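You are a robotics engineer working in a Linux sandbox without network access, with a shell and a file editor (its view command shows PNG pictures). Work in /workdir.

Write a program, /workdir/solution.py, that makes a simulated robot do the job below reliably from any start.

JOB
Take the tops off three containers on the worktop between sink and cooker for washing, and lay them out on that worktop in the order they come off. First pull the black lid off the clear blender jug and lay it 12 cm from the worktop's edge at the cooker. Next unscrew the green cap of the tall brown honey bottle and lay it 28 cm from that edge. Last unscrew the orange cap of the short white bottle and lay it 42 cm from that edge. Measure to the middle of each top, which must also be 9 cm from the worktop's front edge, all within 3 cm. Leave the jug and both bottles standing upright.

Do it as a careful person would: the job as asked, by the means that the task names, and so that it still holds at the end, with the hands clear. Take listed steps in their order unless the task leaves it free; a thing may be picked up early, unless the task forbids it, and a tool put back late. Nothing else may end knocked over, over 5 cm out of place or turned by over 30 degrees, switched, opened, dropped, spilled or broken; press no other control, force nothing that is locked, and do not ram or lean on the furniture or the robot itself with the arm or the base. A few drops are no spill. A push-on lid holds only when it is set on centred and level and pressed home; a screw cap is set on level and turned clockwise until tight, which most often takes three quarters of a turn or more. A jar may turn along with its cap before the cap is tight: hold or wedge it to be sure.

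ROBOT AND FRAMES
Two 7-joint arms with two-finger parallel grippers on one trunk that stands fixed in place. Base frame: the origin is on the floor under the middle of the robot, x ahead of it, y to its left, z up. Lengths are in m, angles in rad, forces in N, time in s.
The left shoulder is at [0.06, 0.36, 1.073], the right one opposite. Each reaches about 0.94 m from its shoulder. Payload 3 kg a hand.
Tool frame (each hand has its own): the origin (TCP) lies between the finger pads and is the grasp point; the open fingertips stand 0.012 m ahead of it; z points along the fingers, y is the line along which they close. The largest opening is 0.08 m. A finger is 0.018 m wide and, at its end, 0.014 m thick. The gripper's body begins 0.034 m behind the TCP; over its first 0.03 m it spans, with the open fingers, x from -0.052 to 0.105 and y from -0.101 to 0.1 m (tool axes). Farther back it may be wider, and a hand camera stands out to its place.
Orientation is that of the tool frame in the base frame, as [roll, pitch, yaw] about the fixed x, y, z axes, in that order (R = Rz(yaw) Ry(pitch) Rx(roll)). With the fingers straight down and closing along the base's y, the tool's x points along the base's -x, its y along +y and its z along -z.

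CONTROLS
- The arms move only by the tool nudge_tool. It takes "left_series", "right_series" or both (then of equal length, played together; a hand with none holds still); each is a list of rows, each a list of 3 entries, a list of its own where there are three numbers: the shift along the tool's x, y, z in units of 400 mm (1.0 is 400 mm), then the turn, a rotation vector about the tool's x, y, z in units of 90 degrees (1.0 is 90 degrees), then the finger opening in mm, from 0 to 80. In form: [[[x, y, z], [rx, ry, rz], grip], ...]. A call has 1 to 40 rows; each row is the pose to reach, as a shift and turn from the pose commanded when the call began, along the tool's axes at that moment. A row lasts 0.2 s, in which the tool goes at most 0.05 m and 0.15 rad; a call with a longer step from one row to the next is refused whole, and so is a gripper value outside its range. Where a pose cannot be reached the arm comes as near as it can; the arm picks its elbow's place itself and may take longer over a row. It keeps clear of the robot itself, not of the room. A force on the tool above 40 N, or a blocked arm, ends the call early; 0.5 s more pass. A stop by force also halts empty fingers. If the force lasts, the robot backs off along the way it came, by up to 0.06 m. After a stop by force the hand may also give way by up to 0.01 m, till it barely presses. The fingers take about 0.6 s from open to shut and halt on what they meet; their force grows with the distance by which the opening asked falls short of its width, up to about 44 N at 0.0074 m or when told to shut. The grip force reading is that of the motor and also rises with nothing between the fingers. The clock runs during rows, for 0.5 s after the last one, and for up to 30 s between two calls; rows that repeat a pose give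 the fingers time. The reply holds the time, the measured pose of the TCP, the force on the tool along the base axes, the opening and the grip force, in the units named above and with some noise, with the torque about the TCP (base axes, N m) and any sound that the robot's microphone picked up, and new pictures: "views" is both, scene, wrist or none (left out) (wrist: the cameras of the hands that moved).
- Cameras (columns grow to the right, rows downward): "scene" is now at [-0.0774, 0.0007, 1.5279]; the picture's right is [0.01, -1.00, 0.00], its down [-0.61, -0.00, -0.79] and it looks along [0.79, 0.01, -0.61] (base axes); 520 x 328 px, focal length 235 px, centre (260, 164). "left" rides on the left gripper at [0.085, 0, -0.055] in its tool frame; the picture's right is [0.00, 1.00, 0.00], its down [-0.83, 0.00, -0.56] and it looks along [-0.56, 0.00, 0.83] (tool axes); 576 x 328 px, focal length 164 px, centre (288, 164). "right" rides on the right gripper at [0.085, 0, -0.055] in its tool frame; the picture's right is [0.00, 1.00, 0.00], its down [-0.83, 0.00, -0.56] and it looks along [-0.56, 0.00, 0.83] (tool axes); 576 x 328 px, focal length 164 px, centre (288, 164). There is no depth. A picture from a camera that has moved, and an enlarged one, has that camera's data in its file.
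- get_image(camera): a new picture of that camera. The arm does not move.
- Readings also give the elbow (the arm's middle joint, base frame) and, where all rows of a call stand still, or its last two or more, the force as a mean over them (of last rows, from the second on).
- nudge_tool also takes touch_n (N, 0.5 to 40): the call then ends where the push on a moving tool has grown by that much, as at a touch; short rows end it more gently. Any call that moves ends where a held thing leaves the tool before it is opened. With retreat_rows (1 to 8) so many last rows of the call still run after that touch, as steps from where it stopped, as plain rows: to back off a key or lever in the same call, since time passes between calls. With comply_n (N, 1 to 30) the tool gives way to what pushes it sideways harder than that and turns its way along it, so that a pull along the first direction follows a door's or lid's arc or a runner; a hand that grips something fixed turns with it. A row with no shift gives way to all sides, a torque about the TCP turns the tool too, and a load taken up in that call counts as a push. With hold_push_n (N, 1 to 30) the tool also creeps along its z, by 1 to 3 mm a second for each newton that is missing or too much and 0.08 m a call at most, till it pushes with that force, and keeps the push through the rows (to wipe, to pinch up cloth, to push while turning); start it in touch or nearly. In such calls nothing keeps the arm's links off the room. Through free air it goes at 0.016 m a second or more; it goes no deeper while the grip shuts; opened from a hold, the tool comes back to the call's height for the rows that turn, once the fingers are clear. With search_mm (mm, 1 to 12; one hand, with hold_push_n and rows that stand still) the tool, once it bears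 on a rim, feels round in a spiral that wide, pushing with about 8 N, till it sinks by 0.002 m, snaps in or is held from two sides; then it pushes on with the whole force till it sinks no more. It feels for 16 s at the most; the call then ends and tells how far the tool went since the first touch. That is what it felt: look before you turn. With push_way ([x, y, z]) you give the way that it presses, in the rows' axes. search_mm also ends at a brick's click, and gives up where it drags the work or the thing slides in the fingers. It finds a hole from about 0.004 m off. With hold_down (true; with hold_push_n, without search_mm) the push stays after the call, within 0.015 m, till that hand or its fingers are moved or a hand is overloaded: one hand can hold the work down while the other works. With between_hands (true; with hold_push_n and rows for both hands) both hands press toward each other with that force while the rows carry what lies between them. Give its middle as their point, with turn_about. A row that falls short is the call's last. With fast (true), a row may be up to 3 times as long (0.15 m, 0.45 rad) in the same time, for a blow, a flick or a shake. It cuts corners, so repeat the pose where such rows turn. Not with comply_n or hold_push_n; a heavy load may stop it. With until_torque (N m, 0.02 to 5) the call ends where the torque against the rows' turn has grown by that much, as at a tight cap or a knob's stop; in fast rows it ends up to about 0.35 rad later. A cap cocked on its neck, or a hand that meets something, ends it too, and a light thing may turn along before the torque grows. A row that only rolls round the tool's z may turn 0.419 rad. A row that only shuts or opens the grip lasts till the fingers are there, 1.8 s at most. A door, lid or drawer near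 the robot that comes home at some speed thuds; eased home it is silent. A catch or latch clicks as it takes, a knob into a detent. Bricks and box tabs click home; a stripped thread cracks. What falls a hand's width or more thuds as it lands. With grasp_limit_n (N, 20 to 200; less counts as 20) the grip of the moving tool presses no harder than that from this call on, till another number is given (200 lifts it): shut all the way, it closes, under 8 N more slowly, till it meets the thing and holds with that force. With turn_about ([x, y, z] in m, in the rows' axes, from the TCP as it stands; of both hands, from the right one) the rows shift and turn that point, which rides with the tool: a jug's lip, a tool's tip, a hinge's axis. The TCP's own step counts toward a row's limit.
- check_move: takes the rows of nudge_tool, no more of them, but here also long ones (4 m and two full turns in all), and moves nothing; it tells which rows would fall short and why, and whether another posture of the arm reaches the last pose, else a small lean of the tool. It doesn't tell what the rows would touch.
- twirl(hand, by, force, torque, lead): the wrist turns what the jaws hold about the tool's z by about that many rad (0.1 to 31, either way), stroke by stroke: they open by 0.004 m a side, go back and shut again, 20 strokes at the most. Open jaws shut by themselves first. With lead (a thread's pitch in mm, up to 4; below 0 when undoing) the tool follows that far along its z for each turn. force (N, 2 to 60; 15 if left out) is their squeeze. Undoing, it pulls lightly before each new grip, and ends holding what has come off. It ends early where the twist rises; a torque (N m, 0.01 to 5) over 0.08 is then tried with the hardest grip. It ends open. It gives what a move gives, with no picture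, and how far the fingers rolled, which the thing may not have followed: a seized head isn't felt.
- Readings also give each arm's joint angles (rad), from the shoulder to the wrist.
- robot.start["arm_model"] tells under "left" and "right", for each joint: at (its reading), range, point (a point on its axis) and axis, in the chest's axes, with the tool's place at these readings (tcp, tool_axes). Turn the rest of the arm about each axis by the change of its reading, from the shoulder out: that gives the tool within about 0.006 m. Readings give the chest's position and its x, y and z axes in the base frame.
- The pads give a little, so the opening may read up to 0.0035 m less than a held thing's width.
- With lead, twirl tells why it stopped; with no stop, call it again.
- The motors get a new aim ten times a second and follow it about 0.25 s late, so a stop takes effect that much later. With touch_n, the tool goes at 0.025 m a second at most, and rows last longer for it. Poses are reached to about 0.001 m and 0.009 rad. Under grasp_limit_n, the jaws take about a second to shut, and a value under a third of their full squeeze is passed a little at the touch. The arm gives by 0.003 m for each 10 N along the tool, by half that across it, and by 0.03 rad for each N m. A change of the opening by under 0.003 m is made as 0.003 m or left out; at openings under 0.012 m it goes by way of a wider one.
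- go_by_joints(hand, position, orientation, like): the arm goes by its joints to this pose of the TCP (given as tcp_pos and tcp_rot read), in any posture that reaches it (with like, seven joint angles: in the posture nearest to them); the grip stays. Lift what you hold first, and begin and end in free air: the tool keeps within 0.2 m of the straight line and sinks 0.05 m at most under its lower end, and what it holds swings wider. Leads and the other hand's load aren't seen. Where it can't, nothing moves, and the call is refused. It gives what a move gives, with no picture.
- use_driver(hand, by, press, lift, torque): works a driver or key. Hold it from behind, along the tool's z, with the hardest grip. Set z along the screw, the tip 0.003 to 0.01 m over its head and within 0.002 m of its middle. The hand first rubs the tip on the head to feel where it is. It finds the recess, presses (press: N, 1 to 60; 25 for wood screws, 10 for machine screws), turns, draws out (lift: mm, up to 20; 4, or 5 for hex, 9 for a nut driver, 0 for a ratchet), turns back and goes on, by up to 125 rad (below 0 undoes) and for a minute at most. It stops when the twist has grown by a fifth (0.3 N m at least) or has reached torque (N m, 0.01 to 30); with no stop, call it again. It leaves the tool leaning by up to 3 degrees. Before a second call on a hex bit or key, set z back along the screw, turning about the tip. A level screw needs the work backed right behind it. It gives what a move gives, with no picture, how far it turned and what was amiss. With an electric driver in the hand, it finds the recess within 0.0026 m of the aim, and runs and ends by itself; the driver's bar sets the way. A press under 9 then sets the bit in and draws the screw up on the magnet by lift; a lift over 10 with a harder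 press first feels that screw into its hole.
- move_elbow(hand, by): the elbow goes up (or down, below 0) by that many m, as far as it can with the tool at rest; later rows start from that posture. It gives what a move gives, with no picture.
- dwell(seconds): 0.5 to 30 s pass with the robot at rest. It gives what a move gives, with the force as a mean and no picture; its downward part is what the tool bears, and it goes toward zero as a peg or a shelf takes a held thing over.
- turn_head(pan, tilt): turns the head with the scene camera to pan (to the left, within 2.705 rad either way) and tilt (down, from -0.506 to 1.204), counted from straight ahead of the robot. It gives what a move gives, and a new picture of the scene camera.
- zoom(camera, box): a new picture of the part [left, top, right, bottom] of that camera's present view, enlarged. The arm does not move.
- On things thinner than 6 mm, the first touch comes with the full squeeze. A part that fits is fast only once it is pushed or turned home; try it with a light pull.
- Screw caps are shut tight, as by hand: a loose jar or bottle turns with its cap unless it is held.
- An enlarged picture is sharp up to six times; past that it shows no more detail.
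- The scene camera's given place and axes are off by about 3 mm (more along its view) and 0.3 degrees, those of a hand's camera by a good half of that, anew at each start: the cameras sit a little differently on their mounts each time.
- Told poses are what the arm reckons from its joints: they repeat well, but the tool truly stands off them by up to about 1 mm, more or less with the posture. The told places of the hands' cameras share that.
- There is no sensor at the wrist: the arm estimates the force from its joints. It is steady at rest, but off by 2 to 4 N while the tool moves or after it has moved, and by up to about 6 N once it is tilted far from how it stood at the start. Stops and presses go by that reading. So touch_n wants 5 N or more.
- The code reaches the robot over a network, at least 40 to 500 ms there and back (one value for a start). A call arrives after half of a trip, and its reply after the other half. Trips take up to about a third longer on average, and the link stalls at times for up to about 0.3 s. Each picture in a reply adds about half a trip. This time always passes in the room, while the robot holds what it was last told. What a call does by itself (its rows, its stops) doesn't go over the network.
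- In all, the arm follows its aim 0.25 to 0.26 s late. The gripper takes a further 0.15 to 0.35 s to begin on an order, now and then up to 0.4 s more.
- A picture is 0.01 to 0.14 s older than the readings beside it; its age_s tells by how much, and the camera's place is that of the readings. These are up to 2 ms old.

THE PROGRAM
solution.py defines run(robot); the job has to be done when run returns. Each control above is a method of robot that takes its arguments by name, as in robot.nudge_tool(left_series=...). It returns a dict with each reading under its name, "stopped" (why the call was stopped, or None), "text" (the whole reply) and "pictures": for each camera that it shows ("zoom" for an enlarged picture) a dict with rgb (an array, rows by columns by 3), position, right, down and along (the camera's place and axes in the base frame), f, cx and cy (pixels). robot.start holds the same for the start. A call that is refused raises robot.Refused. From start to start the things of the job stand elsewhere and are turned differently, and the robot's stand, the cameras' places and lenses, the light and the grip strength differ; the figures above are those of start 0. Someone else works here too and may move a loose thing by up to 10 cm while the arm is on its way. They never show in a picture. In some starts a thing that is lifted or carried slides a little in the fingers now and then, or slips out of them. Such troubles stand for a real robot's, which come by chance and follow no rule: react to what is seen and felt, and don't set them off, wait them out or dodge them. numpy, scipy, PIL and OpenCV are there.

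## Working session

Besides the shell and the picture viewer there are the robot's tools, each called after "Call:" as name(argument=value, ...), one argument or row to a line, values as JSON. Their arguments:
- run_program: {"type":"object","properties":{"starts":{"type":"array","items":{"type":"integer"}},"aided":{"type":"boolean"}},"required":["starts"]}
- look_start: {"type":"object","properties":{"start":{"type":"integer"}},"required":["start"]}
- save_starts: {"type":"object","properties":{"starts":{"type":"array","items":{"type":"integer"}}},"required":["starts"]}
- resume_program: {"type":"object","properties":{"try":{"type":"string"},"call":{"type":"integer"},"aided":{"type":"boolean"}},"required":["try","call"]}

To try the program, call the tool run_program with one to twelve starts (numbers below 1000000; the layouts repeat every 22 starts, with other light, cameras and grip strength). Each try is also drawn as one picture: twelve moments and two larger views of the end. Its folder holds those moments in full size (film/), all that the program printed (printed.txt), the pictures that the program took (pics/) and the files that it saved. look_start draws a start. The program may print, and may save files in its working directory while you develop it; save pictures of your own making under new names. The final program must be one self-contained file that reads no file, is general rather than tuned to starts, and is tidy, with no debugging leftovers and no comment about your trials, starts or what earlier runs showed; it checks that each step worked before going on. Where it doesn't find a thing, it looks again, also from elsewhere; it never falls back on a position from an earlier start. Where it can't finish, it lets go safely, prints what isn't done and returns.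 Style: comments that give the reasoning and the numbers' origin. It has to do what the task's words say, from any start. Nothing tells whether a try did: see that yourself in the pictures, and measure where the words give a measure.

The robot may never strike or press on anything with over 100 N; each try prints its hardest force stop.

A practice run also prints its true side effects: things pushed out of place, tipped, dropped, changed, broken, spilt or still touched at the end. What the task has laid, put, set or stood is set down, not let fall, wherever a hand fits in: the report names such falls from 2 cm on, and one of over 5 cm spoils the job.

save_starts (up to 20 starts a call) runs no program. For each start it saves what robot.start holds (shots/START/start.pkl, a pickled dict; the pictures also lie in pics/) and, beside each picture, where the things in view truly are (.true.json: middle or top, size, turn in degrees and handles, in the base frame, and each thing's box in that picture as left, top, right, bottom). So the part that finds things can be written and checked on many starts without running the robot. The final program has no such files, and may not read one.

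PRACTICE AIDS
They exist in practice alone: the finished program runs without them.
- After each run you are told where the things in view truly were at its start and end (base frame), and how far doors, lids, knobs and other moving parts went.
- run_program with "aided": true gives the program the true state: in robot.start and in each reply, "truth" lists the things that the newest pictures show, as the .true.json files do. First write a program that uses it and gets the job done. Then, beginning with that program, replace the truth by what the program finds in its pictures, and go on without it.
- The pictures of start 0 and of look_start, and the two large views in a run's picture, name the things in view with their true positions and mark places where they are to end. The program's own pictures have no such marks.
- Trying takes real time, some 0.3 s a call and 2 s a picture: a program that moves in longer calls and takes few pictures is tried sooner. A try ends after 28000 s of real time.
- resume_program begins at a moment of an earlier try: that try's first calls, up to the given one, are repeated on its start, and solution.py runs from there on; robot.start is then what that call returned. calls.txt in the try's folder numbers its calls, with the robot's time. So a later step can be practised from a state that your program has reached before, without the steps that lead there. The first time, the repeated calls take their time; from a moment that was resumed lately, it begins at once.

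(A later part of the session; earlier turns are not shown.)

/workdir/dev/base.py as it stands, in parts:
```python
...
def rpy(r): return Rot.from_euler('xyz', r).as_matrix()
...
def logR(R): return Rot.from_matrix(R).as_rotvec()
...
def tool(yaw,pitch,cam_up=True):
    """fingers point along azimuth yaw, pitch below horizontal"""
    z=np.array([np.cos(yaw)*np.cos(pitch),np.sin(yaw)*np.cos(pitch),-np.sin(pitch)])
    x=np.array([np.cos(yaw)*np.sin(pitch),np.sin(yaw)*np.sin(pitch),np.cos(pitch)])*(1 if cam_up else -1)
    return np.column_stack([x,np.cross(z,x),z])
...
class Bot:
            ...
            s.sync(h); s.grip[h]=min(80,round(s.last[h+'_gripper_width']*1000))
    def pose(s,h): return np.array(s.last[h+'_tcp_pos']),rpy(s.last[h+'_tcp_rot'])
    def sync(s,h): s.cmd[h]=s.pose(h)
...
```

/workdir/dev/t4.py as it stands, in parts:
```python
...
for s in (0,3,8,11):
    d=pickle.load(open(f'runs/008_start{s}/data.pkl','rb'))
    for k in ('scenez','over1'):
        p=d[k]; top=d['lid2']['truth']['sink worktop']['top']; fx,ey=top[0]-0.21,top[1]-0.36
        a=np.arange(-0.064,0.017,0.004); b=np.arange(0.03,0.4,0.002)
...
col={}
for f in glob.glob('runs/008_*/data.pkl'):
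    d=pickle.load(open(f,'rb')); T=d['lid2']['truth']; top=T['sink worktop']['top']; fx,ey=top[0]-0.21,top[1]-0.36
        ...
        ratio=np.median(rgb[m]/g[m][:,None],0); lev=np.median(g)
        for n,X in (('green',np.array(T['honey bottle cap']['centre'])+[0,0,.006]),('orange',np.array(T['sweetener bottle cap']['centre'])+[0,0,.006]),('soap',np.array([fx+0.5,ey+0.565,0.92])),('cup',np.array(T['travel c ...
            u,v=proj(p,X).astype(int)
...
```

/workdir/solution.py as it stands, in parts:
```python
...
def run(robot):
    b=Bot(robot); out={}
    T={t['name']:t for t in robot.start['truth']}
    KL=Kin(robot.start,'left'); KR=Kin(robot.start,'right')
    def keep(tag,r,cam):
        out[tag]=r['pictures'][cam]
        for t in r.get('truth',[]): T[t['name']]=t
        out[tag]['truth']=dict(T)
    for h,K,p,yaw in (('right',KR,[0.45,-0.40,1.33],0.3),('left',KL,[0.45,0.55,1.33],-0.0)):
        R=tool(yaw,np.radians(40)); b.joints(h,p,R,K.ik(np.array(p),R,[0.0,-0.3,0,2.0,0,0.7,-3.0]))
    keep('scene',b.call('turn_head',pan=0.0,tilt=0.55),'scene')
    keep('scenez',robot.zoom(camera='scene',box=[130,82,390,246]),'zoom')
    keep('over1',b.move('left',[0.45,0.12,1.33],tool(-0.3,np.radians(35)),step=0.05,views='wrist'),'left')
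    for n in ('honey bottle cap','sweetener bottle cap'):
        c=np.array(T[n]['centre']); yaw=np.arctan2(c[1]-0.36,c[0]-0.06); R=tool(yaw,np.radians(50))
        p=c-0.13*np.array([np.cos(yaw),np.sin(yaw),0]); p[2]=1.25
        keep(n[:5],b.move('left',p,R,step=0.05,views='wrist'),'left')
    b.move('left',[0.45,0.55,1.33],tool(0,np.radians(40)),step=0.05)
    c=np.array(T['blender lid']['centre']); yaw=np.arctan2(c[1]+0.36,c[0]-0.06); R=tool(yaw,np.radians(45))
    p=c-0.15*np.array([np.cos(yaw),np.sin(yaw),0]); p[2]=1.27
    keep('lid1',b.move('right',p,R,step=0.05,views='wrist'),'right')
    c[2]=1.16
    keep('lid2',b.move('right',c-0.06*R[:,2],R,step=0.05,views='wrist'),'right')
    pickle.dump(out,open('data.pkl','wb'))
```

```bash
cd /workdir; mkdir -p src; cat > src/a_head.py <<'E'
"""Take the tops off the blender jug and two bottles and lay them out on the worktop.

The lid is lifted off by its knob.  A screw cap needs two hands: the right one holds the bottle
from the side while the left one turns the cap from above.  That is only possible near the
worktop's front, so a bottle is carried there by its cap and afterwards put back, by its neck,
where and as it stood.  Every move is first played through on a model of the arm and the
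worktop, every grip is aimed with the hand's camera, and every step is checked.

Lengths are in m, angles in rad and forces in N, in the robot's base frame.
"""
import warnings
from dataclasses import dataclass

import cv2
import numpy as np
from scipy.spatial.transform import Rotation

DEG = np.pi / 180
UP = np.array([0.0, 0.0, 1.0])

# The job: distances of the tops from the front edge and from the edge at the cooker.
FROM_FRONT = 0.09
FROM_COOKER = {"jug": 0.12, "honey bottle": 0.28, "white bottle": 0.42}

# Sizes of the furniture and the containers, measured from camera pictures.  Round things are
# outlines of (radius, height over the worktop).
WORKTOP_Z = 0.90
SLAB = 0.02                      # thickness of the granite
WORKTOP_LENGTH = 0.68            # from the cooker to the sink
LID_SHAPE = np.array([(0.073, 0.231), (0.073, 0.237)])
CAP_RADIUS, CAP_HEIGHT = 0.018, 0.016
E
cat > src/b_vision.py <<'E'


# ------------------------------------------------------------------------------------ seeing

AROUND = np.column_stack([np.cos(np.arange(32) * np.pi / 16), np.sin(np.arange(32) * np.pi / 16)])


def ramp(x, low, high):
    """0 at low, 1 at high, straight between."""
    return np.clip((x - low) / (high - low), 0, 1)


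def grid(centre, half, step):
    """Points (N, 2) of a square grid about a centre."""
    axes = [c + np.arange(-h, h + step / 2, step) for c, h in zip(centre, np.broadcast_to(half, 2))]
    return np.stack(np.meshgrid(*axes), -1).reshape(-1, 2)


class View:
    """A picture with its camera, and how much each pixel looks like the things of the job."""

    def __init__(self, picture, whole=None):
        self.place = np.asarray(picture["position"], float)
        self.axes = np.array([picture["right"], picture["down"], picture["along"]], float)
        self.f, self.centre = picture["f"], np.array([picture["cx"], picture["cy"]])
        rgb = picture["rgb"].astype(np.float32)
        self.size = np.array(rgb.shape[1::-1])
        # Granite, tiles and the robot are grey and fill most of any view, so the median pixel
        # gives the colour cast and the brightness.  An enlargement takes them from the whole.
        if whole is None:
            grey = rgb.mean(2)
            lit = (grey > 40) & (grey < 240)
            self.white = np.median(rgb[lit] / grey[lit][:, None], 0) * np.median(grey[lit])
        else:
            self.white = whole.white
        self.rgb = rgb / self.white
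        self.marks = {}

    def mark(self, colour):
        """Per pixel, from 0 to 1: is it the black of the lid, or the green or orange of a cap?"""
        if colour not in self.marks:
            r, g, b = np.moveaxis(self.rgb, 2, 0)
            hue = cv2.cvtColor(self.rgb, cv2.COLOR_RGB2HSV)[..., 0]
            if colour == "black":       # the lid shows 0.05 to 0.45 of the median brightness
                mark = ramp(self.rgb.max(2), 0.8, 0.35)
            elif colour == "green":     # the cap's hue is 138 to 150, the soap's under 128
                mark = ramp(g - r, 0.05, 0.35) * ramp(hue, 126, 136) * ramp(hue, 185, 170)
            else:                       # the cap's hue is 6 to 20, that of wood and cup over 24
                mark = ramp(r - g, 0.1, 0.55) * ramp((hue + 180) % 360 - 180, 26, 21)
            self.marks[colour] = mark.astype(np.float32)
        return self.marks[colour]

    def pixel(self, points):
        seen = (points - self.place) @ self.axes.T
        return self.centre + self.f * seen[..., :2] / np.maximum(seen[..., 2:], 1e-3)

    def read(self, image, pixels):
        """The image's values at these pixels, 0 outside it."""
        flat = (pixels - 0.5).astype(np.float32).reshape(-1, pixels.shape[-2], 2)
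        parts = [cv2.remap(image, flat[i:i + 30000], None, cv2.INTER_LINEAR)
                 for i in range(0, len(flat), 30000)]
        return np.concatenate(parts).reshape(pixels.shape[:-1] + image.shape[2:])

    def outline(self, shape, spots):
        """Pixels (N, 32, 2) round the silhouette of a round thing at each spot, with normals."""
        radius, z = shape[:, 0], WORKTOP_Z + shape[:, 1]
        # In each level direction the silhouette is formed by the circle that seems outermost.
        outward = ((spots - self.place[:2]) @ AROUND.T)[..., None] + radius
        which = (outward / np.maximum(self.place[2] - z, 1e-3)).argmax(2)
        rim = np.dstack([spots[:, None] + radius[which][..., None] * AROUND, z[which]])
        pixels = self.pixel(rim)
        normal = self.pixel(rim + 1e-3 * np.c_[-AROUND[:, 1], AROUND[:, 0], np.zeros(32)]) - pixels
        normal = np.dstack([-normal[..., 1], normal[..., 0]])
        return pixels, normal / (np.linalg.norm(normal, axis=2, keepdims=True) + 1e-9)

    def match(self, colour, shape, spots, slack):
        """For each spot: the share of the outline that has the colour inside and not outside."""
        pixels, normal = self.outline(shape, spots)
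        distance = np.linalg.norm(np.c_[spots, np.full(len(spots), WORKTOP_Z + shape[-1, 1])]
                                  - self.place, axis=1)
        reach = np.maximum(slack * self.f / distance, 1.8)[:, None, None] * normal
        mark = self.mark(colour)
        inside, outside = self.read(mark, pixels - reach), self.read(mark, pixels + reach)
        in_view = ((pixels + reach > 1) & (pixels + reach < self.size - 1)).all(2)
        core = self.read(mark, (pixels + pixels.mean(1, keepdims=True)) / 2).mean(1)
        return (np.maximum(inside - outside, 0) * in_view).mean(1) * ramp(core, 0.2, 0.6)

    def find(self, colour, shape, spots, step):
        """The best place for a round thing among the spots, refined; and how well it fits."""
        score = self.match(colour, shape, spots, step)
        spot = spots[score.argmax()]
        for half, fine in ((2 * step, step / 3), (step, step / 8)):
            spots = grid(spot, half, fine)
            score = self.match(colour, shape, spots, 2 * fine)
            # The top of the peak is flat, so its middle is better than its highest point.
            weight = np.maximum(score - 0.9 * score.max(), 0) + 1e-12
            spot = weight @ spots / weight.sum()
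        return spot, float(self.match(colour, shape, spot[None], 0.12 * shape[:, 0].max())[0])
E
cat > dev/tv.py <<'E'
import sys,pickle,glob,time
exec(open('/workdir/src/a_head.py').read()+open('/workdir/src/b_vision.py').read())
np.set_printoptions(precision=1,suppress=True,linewidth=220)
SH={'blender lid':('black',LID_SHAPE,0.008),'honey bottle cap':('green',np.array([(0.018,0.197),(0.018,0.2155)]),0.004),'sweetener bottle cap':('orange',np.array([(0.018,0.099),(0.018,0.1185)]),0.004)}
res={}
for f in sorted(glob.glob('runs/008_*/data.pkl')):
    d=pickle.load(open(f,'rb')); T=d['lid2']['truth']; top=T['sink worktop']['top']; fx,ey=top[0]-0.21,top[1]-0.36
    for k,p in d.items():
        v=View(p,View(d['scene']) if k=='scenez' else None)
        for n,(c,sh,st) in SH.items():
            t=time.time(); xy,sc=v.find(c,sh,grid((fx+0.23,ey+0.34),(0.23,0.36),st),st)
            e=(xy-T[n]['centre'][:2])*1000
            res.setdefault((n[:5],k),[]).append(f"{e[0]:.0f},{e[1]:.0f}/{sc*100:.0f}")
print(time.time()-t)
for k in sorted(res): print(k[0],k[1].ljust(6),' '.join(x.rjust(13) for x in res[k]))
E
python3 dev/tv.py
```

```text
0.1946706771850586
blend honey    -165,453/34    -33,521/23      38,44/21       2,-4/30   -160,505/37       1,-0/24   -118,455/40       1,-2/57
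blend lid1          3,0/74       5,-1/79        0,0/75        4,4/77       1,-0/81        4,2/82      -0,-2/67       3,-1/52
blend lid2        -1,-1/86       2,-1/76       -1,1/75        3,5/87      -1,-0/77        4,3/84      -2,-3/73      -2,-1/69
blend over1        4,-3/69       5,-3/72       2,-1/64       6,-3/78       9,-2/72       5,-2/70       2,-2/68       6,-2/51
blend scene       -14,1/75       2,-5/83      19,-0/84       -9,4/74      10,-5/85       2,-2/84      18,-2/79       -5,4/85
blend scenez      -12,0/67      -1,-4/75       23,1/79       -5,4/73      13,-5/81      -0,-0/77       16,0/73       -5,6/74
blend sweet       -0,-3/39   -132,519/43        1,0/55   -190,460/42       3,-0/36   -132,506/37    -156,48/24    106,362/24
honey honey       -1,-1/97        2,0/96       0,1/100        1,1/98        5,0/99        0,0/96      1,-0/100       1,-1/99
honey lid1        -3,10/38       5,10/79       -0,2/83       6,18/92      -6,11/45        0,4/95      -2,-2/86        3,4/94
honey lid2      -79,-666/0        5,9/31        1,5/68       2,18/75    -79,-624/0       -2,4/56       -5,6/23        1,4/91
honey over1         0,0/96        1,1/89      -3,-1/97        6,4/93        5,5/98      -2,2/100       0,-1/99      5,-2/100
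honey scene      -10,-4/99      -3,-2/97      18,12/98      -10,3/97        4,1/96        0,6/99       10,3/96       -6,7/99
honey scenez     -11,-4/99       1,-2/96      18,12/96       -7,3/93        5,1/91        2,4/79       14,3/95       -5,7/96
honey sweet       -1,-1/98        1,2/80      -2,-0/95   -335,-584/0    -79,-624/0        1,0/94        0,1/99       1,-3/83
sweet honey        1,-2/99       2,-2/99        1,0/99      -5,-1/96       9,-3/98       -1,2/99       2,0/100        0,3/99
sweet lid1          1,4/96        3,3/79       -1,1/99      -4,11/89        1,4/98       -2,5/95       0,-2/94        4,9/89
sweet lid2          0,2/77        1,4/36       -0,4/75      -6,10/71       -2,1/93       -3,4/76       -2,1/49       3,10/86
sweet over1        2,-0/99       3,-0/99       2,-1/99       1,2/100        9,3/99        1,1/99      3,-1/100       2,2/100
sweet scene      -8,-2/100       5,-2/99      17,5/100       0,3/100     12,-0/100       4,-0/99      19,6/100     -1,11/100
sweet scenez      -9,-3/99       5,-2/98       17,6/99       -1,3/97      12,-1/98       2,-1/99       17,5/99      -3,9/100
sweet sweet        0,-2/98       2,-0/99       0,0/100        1,0/99       5,1/100       0,0/100       1,1/100       1,-1/99
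```

```bash
cd /workdir; python3 - <<'E'
import pickle,cv2,numpy as np
ims=[]
for s,h in ((0,'right'),(5,'right'),(7,'left'),(8,'left')):
    p=pickle.load(open(f'shots/{s}/start.pkl','rb'))['pictures'][h]
    im=np.hstack([p['rgb'][200:270,170:240],p['rgb'][200:270,336:406]])[:,:,::-1]
    im=cv2.resize(im,None,fx=5,fy=5,interpolation=cv2.INTER_CUBIC)
    for x in range(0,700,50): cv2.line(im,(x,0),(x,5),(0,0,255))
    for y in range(0,350,50): cv2.line(im,(0,y),(5,y),(0,0,255))
    ims.append(im)
cv2.imwrite('dev/v.png',np.vstack([np.hstack(ims[:2]),np.hstack(ims[2:])]))
E
```

```text
(no output)
```

View /workdir/dev/v.png

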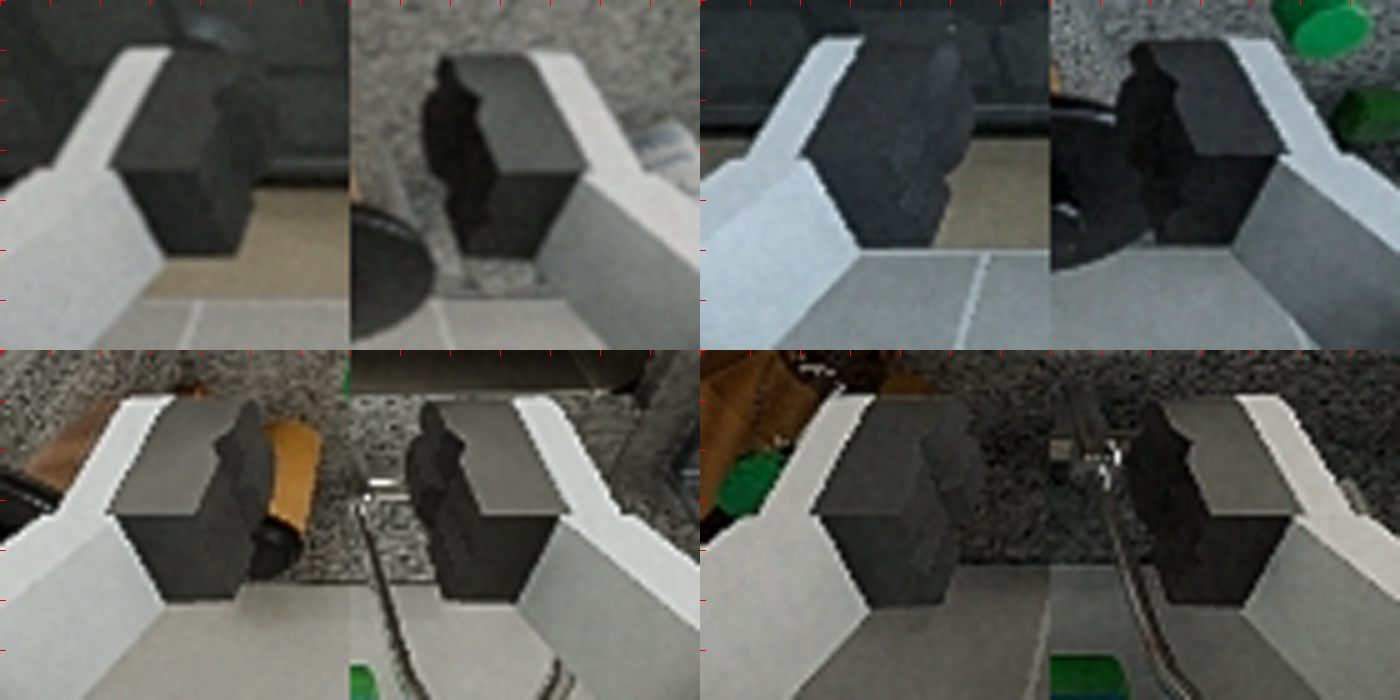

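```bash
cd /workdir; cat > dev/t5.py <<'E'
import sys,pickle,glob,time
sys.path.insert(0,'dev'); from base import rpy,logR
exec(open('/workdir/src/a_head.py').read()+open('/workdir/src/b_vision.py').read())
np.set_printoptions(precision=1,suppress=True,linewidth=220)
from scipy.optimize import least_squares
SH={'honey bottle cap':('green',np.array([(0.018,0.197),(0.018,0.2155)]),0.004),'sweetener bottle cap':('orange',np.array([(0.018,0.099),(0.018,0.1185)]),0.004),'blender lid':('black',LID_SHAPE,0.008)}
def corners(v):
    g=cv2.GaussianBlur(np.log(v.rgb.mean(2)+0.05),(0,0),0.7); out=[]
    for sg in (-1,1):
        t=np.linspace(0.15,0.85,10)[:,None]
        pts=np.vstack([t*[-12,-23],t*[-10.5,18]])*[sg,1]; nrm=np.vstack([np.tile([0.887,-0.463],(10,1)),np.tile([0.864,0.504],(10,1))])*[sg,1]
        G=grid((288+sg*94,233),9,0.1)
        P=G[:,None]+pts
        sc=(v.read(g,P+1.2*nrm)-v.read(g,P-1.2*nrm)); sc=np.sqrt(np.maximum(sc[:,:10].mean(1),0)*np.maximum(sc[:,10:].mean(1),0))
        out.append(G[sc.argmax()])
    return np.array(out)
for s in (0,1,3,5,7,8,10,11):
    st=pickle.load(open(f'shots/{s}/start.pkl','rb')); d=pickle.load(open(f'runs/008_start{s}/data.pkl','rb')); T=d['lid2']['truth']
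    for h,keys in (('left',('over1','honey','sweet')),('right',('lid1','lid2'))):
        p=st['pictures'][h]; R=rpy(st[h+'_tcp_rot']); off=R.T@(p['position']-st[h+'_tcp_pos'])
        A=np.array([p['right'],p['down'],p['along']])@R
        A0=np.array([[0,1,0],[-0.8268,0,-0.5625],[-0.5625,0,0.8268]])
        obs=[]
        for k in keys:
            v=View(d[k])
            for n,(c,sh,stp) in SH.items():
                xy,sc=v.find(c,sh,grid(T[n]['centre'][:2],0.03,stp),stp)
                if sc>0.7: z=0.9+sh[:,1].mean(); obs.append((v,np.r_[T[n]['centre'][:2],z],v.pixel(np.r_[xy,z])))
        def res(x):
            o=[]
            for v,X,uv in obs:
                c=Rotation.from_rotvec(x[3:]*DEG).apply((X-v.place)@v.axes.T-x[:3]/1000); o+=list(v.centre+v.f*c[:2]/c[2]-uv)
            return np.r_[o,x[:3]/10,x[3:]/0.5]
        r=least_squares(res,np.zeros(6))
        C=np.array([corners(View(d[k])) for k in keys]); c=C.mean(0)
        print(s,h[0],'told',(off-[0.085,0,-0.055])*1000,logR(A@A0.T)/DEG,'f',p['f'],'fit',r.x,'rms %.2f'%np.sqrt(np.mean(r.fun[:-6]**2)),'| mid %.1f span %.1f v %.1f %.1f sd %.2f'%(c[:,0].mean()-288,c[1,0]-c[0,0],c[0,1],c[1,1],C.std(0).max()))
E
python3 dev/t5.py
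```

```text
0 l told [ 0.2 -0.1  0. ] [-0.   0.1  0.1] f 163.8 fit [-1.  -1.6  1.9  0.2  0.   0. ] rms 0.16 | mid 0.8 span 189.6 v 235.7 235.4 sd 0.14
0 r told [ 0.5  0.8 -1.2] [-0.   0.   0.1] f 163.8 fit [-0.5 -1.4  3.5  0.3  0.1  0.1] rms 0.38 | mid -0.6 span 191.3 v 232.3 232.8 sd 0.05
1 l told [ 0.  -0.   0.2] [-0.   0.1 -0. ] f 163.8 fit [ 0.9  1.  -0.1  0.1  0.2 -0.3] rms 0.27 | mid 0.6 span 185.5 v 229.6 229.6 sd 0.16
1 r told [ 0.8 -0.4 -1.4] [-0.   0.1 -0.1] f 163.8 fit [-1.8  0.8  4.2  0.4 -0.1 -0.1] rms 0.33 | mid 0.8 span 187.4 v 227.4 227.6 sd 0.00
3 l told [ 0.1  0.1 -0.1] [ 0.  0. -0.] f 163.8 fit [ 0.5  2.2  5.2  0.2 -0.3  0. ] rms 0.23 | mid -2.8 span 194.4 v 228.6 228.3 sd 0.09
3 r told [ 0.6  0.5 -1.3] [ 0. -0.  0.] f 163.8 fit [-0.2 -1.   3.1  0.1 -0.  -0.1] rms 0.39 | mid -0.1 span 190.3 v 233.8 233.6 sd 0.05
5 l told [0.2 0.3 0.1] [-0.  -0.   0.1] f 163.8 fit [-0.2 -0.2  1.7 -0.1 -0.1 -0.1] rms 0.27 | mid 1.5 span 195.2 v 234.2 233.8 sd 0.05
5 r told [-0.4  0.4 -0.9] [-0.  -0.1  0.1] f 163.8 fit [ 1.6  3.9  3.3 -0.2 -0.  -0.5] rms 0.39 | mid -1.4 span 192.5 v 230.2 229.6 sd 0.00
7 l told [-0.  -0.1  0. ] [-0.1 -0.   0.1] f 163.8 fit [ 0.4  0.9 -0.9  0.  -0.   0.2] rms 0.20 | mid -2.2 span 187.9 v 231.4 231.4 sd 0.14
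7 r told [ 0.8  0.4 -1. ] [-0.1  0.   0.1] f 163.8 fit [-1.1 -2.7  0.9  0.1  0.1  0.1] rms 0.35 | mid 3.3 span 193.0 v 234.2 235.2 sd 0.00
8 l told [ 0.1  0.1 -0. ] [ 0.  -0.1  0. ] f 163.8 fit [-0.9 -0.5  2.9  0.1 -0.1 -0.1] rms 0.16 | mid 1.0 span 193.8 v 231.8 231.7 sd 0.09
8 r told [ 0.6  0.8 -1.4] [-0.  -0.  -0.1] f 163.8 fit [ 0.3  0.4  3.9  0.1 -0.2  0.1] rms 0.06 | mid 1.5 span 191.0 v 231.0 231.6 sd 0.00
10 l told [0.2 0.  0.2] [-0.1  0.   0. ] f 163.8 fit [ 2.  -0.6 -0.9  0.1  0.3 -0.2] rms 0.22 | mid 1.1 span 185.9 v 229.3 229.3 sd 0.09
10 r told [-0.4 -0.3 -1. ] [-0.1  0.1 -0. ] f 163.8 fit [ 1.8 -0.5  3.1 -0.1  0.1  0.1] rms 0.37 | mid -2.4 span 190.6 v 233.0 233.2 sd 0.00
11 l told [-0.   0.2 -0.2] [ 0.  -0.1 -0. ] f 163.8 fit [ 0.4 -0.4  6.3 -0.  -0.  -0.1] rms 0.19 | mid 0.2 span 201.1 v 235.6 235.5 sd 0.09
11 r told [-0.6  0.8 -1.6] [ 0.  -0.1  0.1] f 163.8 fit [ 2.2  3.6  6.   0.1 -0.3 -0.3] rms 0.55 | mid -0.2 span 197.3 v 232.0 231.1 sd 0.05
```

```bash
cd /workdir; cat runs/007_start4/pics/020_right.json; echo; cat runs/007_start4/pics/022_left.json; echo; cat runs/005_start2/pics/003_right.json; echo; cat > dev/t6.py <<'E'
exec(open('dev/t5.py').read().split('for s in (0,1')[0])
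from base import tool
for p,R,c in (([0.6553,0.1376,0.9565],tool(10*DEG,0),'007_start4/pics/020_right'),([0.6591,0.1401,1.0171],tool(0.175,90*DEG),'007_start4/pics/022_left'),([0.7671,-0.0659,1.2031],rpy([-3.138,-0.613,0.391]),'005_start2/pics/003_right')):
    import json; print((R.T@(np.array(json.load(open(f'runs/{c}.json'))['position'])-p)-[0.085,0,-0.055])*1000)
A=[]
for s in range(26):
    st=pickle.load(open(f'shots/{s}/start.pkl','rb'))
    for h in ('left','right'):
        c=corners(View(st['pictures'][h])); dep=0.096*163.8/(c[1,0]-c[0,0])
        A.append([(c[:,0].mean()-288)*dep/163.8*1000,(c[:,1].mean()-164)*dep/163.8*1000,dep*1000,c[0,1]-c[1,1],st[h+'_gripper_width']*1000, st['pictures'][h]['f']])
A=np.array(A); np.set_printoptions(precision=2)
for k in (0,1): print(A[k::2].mean(0),A[k::2].std(0),A[k::2].min(0),A[k::2].max(0))
E
python3 dev/t6.py
```

```text
{"position": [0.6004, 0.1272, 1.0427], "right": [0.1726, -0.985, -0.0015], "down": [-0.5534, -0.0957, -0.8274], "along": [0.8148, 0.1437, -0.5616], "f": 163.8, "cx": 288.0, "cy": 164.0, "age_s": 0.116}
{"position": [0.7431, 0.1549, 1.0717], "right": [0.1741, -0.9847, -0.0014], "down": [-0.812, -0.1444, 0.5655], "along": [-0.5571, -0.0973, -0.8247], "f": 163.8, "cx": 288.0, "cy": 164.0, "age_s": 0.106}
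{"position": [0.8018, -0.0511, 1.2981], "right": [0.3826, -0.9239, -0.0028], "down": [-0.9238, -0.3825, -0.0166], "along": [0.0143, 0.0089, -0.9999], "f": 163.8, "cx": 288.0, "cy": 164.0, "age_s": 0.045}
[ 1.2  0.7 -0.9]
[0.3 0.1 0.4]
[ 0.5 -0.7 -1. ]
[ -0.    33.95  82.1   -0.13  80.01 163.8 ] [0.98 0.99 1.72 0.23 0.08 0.  ] [ -2.29  31.81  78.23  -0.5   79.9  163.8 ] [  1.54  35.99  84.77   0.3   80.2  163.8 ]
[  0.19  33.97  83.03  -0.07  80.01 163.8 ] [0.96 0.85 1.98 0.35 0.08 0.  ] [ -1.68  32.32  79.74  -0.9   79.9  163.8 ] [  1.91  35.72  88.49   0.6   80.2  163.8 ]
```

```bash
cd /workdir; python3 - <<'E'
s=open('src/b_vision.py').read()
s=s.replace('''    def __init__(self, picture, whole=None):
        self.place = np.asarray(picture["position"], float)
        self.axes = np.array([picture["right"], picture["down"], picture["along"]], float)
''','''    def __init__(self, picture, mount_error=(0, 0, 0), whole=None):
        self.axes = np.array([picture["right"], picture["down"], picture["along"]], float)
        self.place = np.asarray(picture["position"], float) + np.asarray(mount_error) @ self.axes
''')
s+='''
    def mount_error(self):
        """How far a hand's camera sits off its told place (camera axes), from the open fingers.

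        Each dark pad forms a corner against its white finger.  From a camera in its told place
        the two corners, 0.096 apart, are centred, 0.034 down and 0.0826 away.
        """
        shade = cv2.GaussianBlur(np.log(self.rgb.mean(2) + 0.05), (0, 0), 0.7)
        part = np.linspace(0.15, 0.85, 10)[:, None]
        corners = []
        for side in (-1, 1):
            tries = grid(self.centre + self.f / 0.0826 * np.array([side * 0.048, 0.034]), 13, 0.2)
            score = 1.0
            for edge in (np.array([-12.0, -23.0]), np.array([-10.5, 18.0])):    # px from the corner
                across = np.abs(edge[1]) * np.array([side, -edge[0] / edge[1]]) / np.hypot(*edge)
                line = tries[:, None] + part * edge * [side, 1]
                step = self.read(shade, line + 1.2 * across) - self.read(shade, line - 1.2 * across)
                score = score * np.maximum(step.mean(1), 0)
            corners.append(tries[score.argmax()] - self.centre)
        depth = 0.096 * self.f / (corners[1][0] - corners[0][0])
        error = np.array([0, 0.034, 0.0826]) - np.r_[np.mean(corners, 0) * depth / self.f, depth]
        plausible = abs(corners[0][1] - corners[1][1]) < 2.5 and np.abs(error).max() < 0.01
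        return error if plausible else None

    def granite_edge(self, origin, inward, across, length, z, granite):
        """Where the granite begins along `inward`, and how sharply; None if it is out of view.

        Looks at the plane z, at the distances `across` from the origin and over the stretch
        `length` along the edge.  Beyond the edge it is darker (gap, cooker) or coloured (wood).
        """
        a, b = np.meshgrid(across, length)
        along = np.abs(inward[::-1]) * np.where(inward[::-1] * inward < 0, 1, 1)
        along = np.array([-inward[1], inward[0]]) * np.sign(inward[0] - inward[1])
        points = np.dstack([origin + a[..., None] * inward + b[..., None] * along, 0 * a + z])
        rgb = np.median(self.read(self.rgb, self.pixel(points)), 0) / granite
        light = rgb.mean(1)
        likeness = np.minimum(light, 1) - 3 * np.abs(rgb[:, 0] - rgb[:, 2])
        n = round(0.01 / (across[1] - across[0]))
        rise = np.convolve(np.maximum(likeness, 0), np.r_[np.ones(n), -np.ones(n)] / n, "valid")
        return across[n - 1:-n] + (across[1] - across[0]) / 2, rise
'''
open('src/b_vision.py','w').write(s)
E
cat > dev/t7.py <<'E'
import sys,pickle,glob,time
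exec(open('/workdir/src/a_head.py').read()+open('/workdir/src/b_vision.py').read())
np.set_printoptions(precision=1,suppress=True,linewidth=220)
SH={'blender lid':('black',LID_SHAPE,0.008),'honey bottle cap':('green',np.array([(0.018,0.197),(0.018,0.2155)]),0.004),'sweetener bottle cap':('orange',np.array([(0.018,0.099),(0.018,0.1185)]),0.004)}
res={}
for s in (0,1,3,5,7,8,10,11):
    st=pickle.load(open(f'shots/{s}/start.pkl','rb'));d=pickle.load(open(f'runs/008_start{s}/data.pkl','rb')); T=d['lid2']['truth']; top=T['sink worktop']['top']; fx,ey=top[0]-0.21,top[1]-0.36
    me={h:View(st['pictures'][h]).mount_error() for h in ('left','right')}
    for k,p in d.items():
        if k[:5]=='scene': continue
        v=View(p,me['right' if k[:3]=='lid' else 'left'])
        for n,(c,sh,stp) in SH.items():
            if (n[:5],k) in (('blend','honey'),('blend','sweet')): continue
            xy,sc=v.find(c,sh,grid(T[n]['centre'][:2],0.05,stp),stp)
            e=(xy-T[n]['centre'][:2])*1000
            res.setdefault((n[:5],k),[]).append(f"{e[0]:.1f},{e[1]:.1f}/{sc*100:.0f}")
    for k in ('scenez','over1'):
        v=View(d[k],(0,0,0) if k=='scenez' else me['left'],View(d['scene']) if k=='scenez' else None)
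        g=grid((fx+0.07,ey+0.2),(0.04,0.15),0.004); gran=np.median(v.read(v.rgb,v.pixel(np.c_[g,0*g[:,0]+0.9])[None])[0],0)
        a,r=v.granite_edge(np.array([fx,ey]),np.array([1.,0]),np.arange(-0.04,0.04,0.001),np.arange(0.05,0.45,0.003),0.88,gran)
        b,q=v.granite_edge(np.array([fx,ey]),np.array([0,1.]),np.arange(-0.04,0.04,0.001),np.arange(0.02,0.2,0.002),0.9,gran)
        res.setdefault(('edge ',k),[]).append(f"{a[r.argmax()]*1000:.0f},{b[q.argmax()]*1000:.0f}/{r.max()*100:.0f},{q.max()*100:.0f}")
for k in sorted(res): print(k[0],k[1].ljust(6),' '.join(x.rjust(14) for x in res[k]))
E
python3 dev/t7.py
```

```text
blend lid1       3.1,0.1/74    3.0,-1.5/81     2.0,0.3/81     2.4,1.6/82    0.6,-0.2/66     2.4,0.8/52    1.3,-0.6/75     2.8,3.6/78
blend lid2     -0.1,-0.8/86   -0.1,-2.1/78     0.1,0.2/77     2.8,1.5/84   -1.4,-1.0/74   -2.1,-0.3/70    -0.2,0.8/76    -0.1,1.3/78
blend over1     6.9,-4.0/69    6.8,-4.2/71    4.2,-1.4/71     3.3,0.9/72    3.9,-4.1/68    3.4,-0.1/50    3.2,-1.5/64     2.2,0.1/79
edge  over1      3,-0/58,45    4,-25/52,57      4,7/63,61    4,-19/72,62      3,2/77,72    2,-20/75,69      2,2/72,68      2,5/72,65
edge  scenez     -6,2/81,80     2,-0/72,73     5,-3/81,73      2,2/69,70     14,3/84,76     -4,9/83,73      9,4/83,80     -1,9/81,78
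honey honey     1.6,-0.5/97     2.3,0.5/95    1.5,-0.7/99     0.2,1.1/98   1.3,-1.5/100    0.1,0.3/100     0.5,2.0/99     0.0,0.9/99
honey lid1      -2.3,9.6/38    3.8,11.9/79   -5.0,12.2/45    -0.9,3.2/95   -1.3,-0.6/85     2.4,4.5/94     1.3,2.0/83    3.4,13.1/92
honey lid2    -50.0,-50.0/0    3.0,11.2/31  -50.0,-50.0/0    -2.1,2.6/56    -3.8,6.9/22     0.9,4.4/90     2.4,4.8/68    0.0,11.9/77
honey over1      2.8,1.0/96     3.0,2.3/88     2.0,3.0/99   -2.4,3.9/100    1.3,-1.6/99   3.5,-0.2/100    -1.3,1.0/97     1.3,2.2/95
honey sweet     0.5,-0.1/98     2.9,2.3/76  -50.0,-50.0/0     0.1,2.3/97    0.8,-0.8/99   -0.0,-0.8/83    -1.2,2.1/95  -50.0,-50.0/0
sweet honey     3.6,-1.4/99    1.0,-1.9/99    5.3,-2.6/98   -0.5,1.9/100   2.4,-0.3/100    -0.1,2.9/99    0.5,-0.6/98   -1.8,-0.2/97
sweet lid1       1.6,3.9/96     1.3,4.4/79     1.9,5.1/98    -2.4,3.2/95    1.1,-0.5/94     3.2,9.4/89     0.5,0.2/99    -3.3,8.3/88
sweet lid2       0.9,1.4/77    -1.5,5.7/36    -0.6,2.0/93    -3.2,2.1/75    -0.5,2.4/49    2.0,10.4/86     0.8,3.0/75    -4.2,6.9/70
sweet over1      5.0,0.2/99     3.5,0.2/99    5.4,2.0/100    1.1,1.7/100   3.6,-1.1/100    0.8,2.2/100    2.6,-0.8/99    1.2,1.2/100
sweet sweet     2.5,-1.3/98    2.1,-0.1/99    2.1,0.0/100    0.2,1.0/100   1.7,-0.4/100    0.1,0.1/100    0.8,1.0/100    0.7,0.4/100
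```

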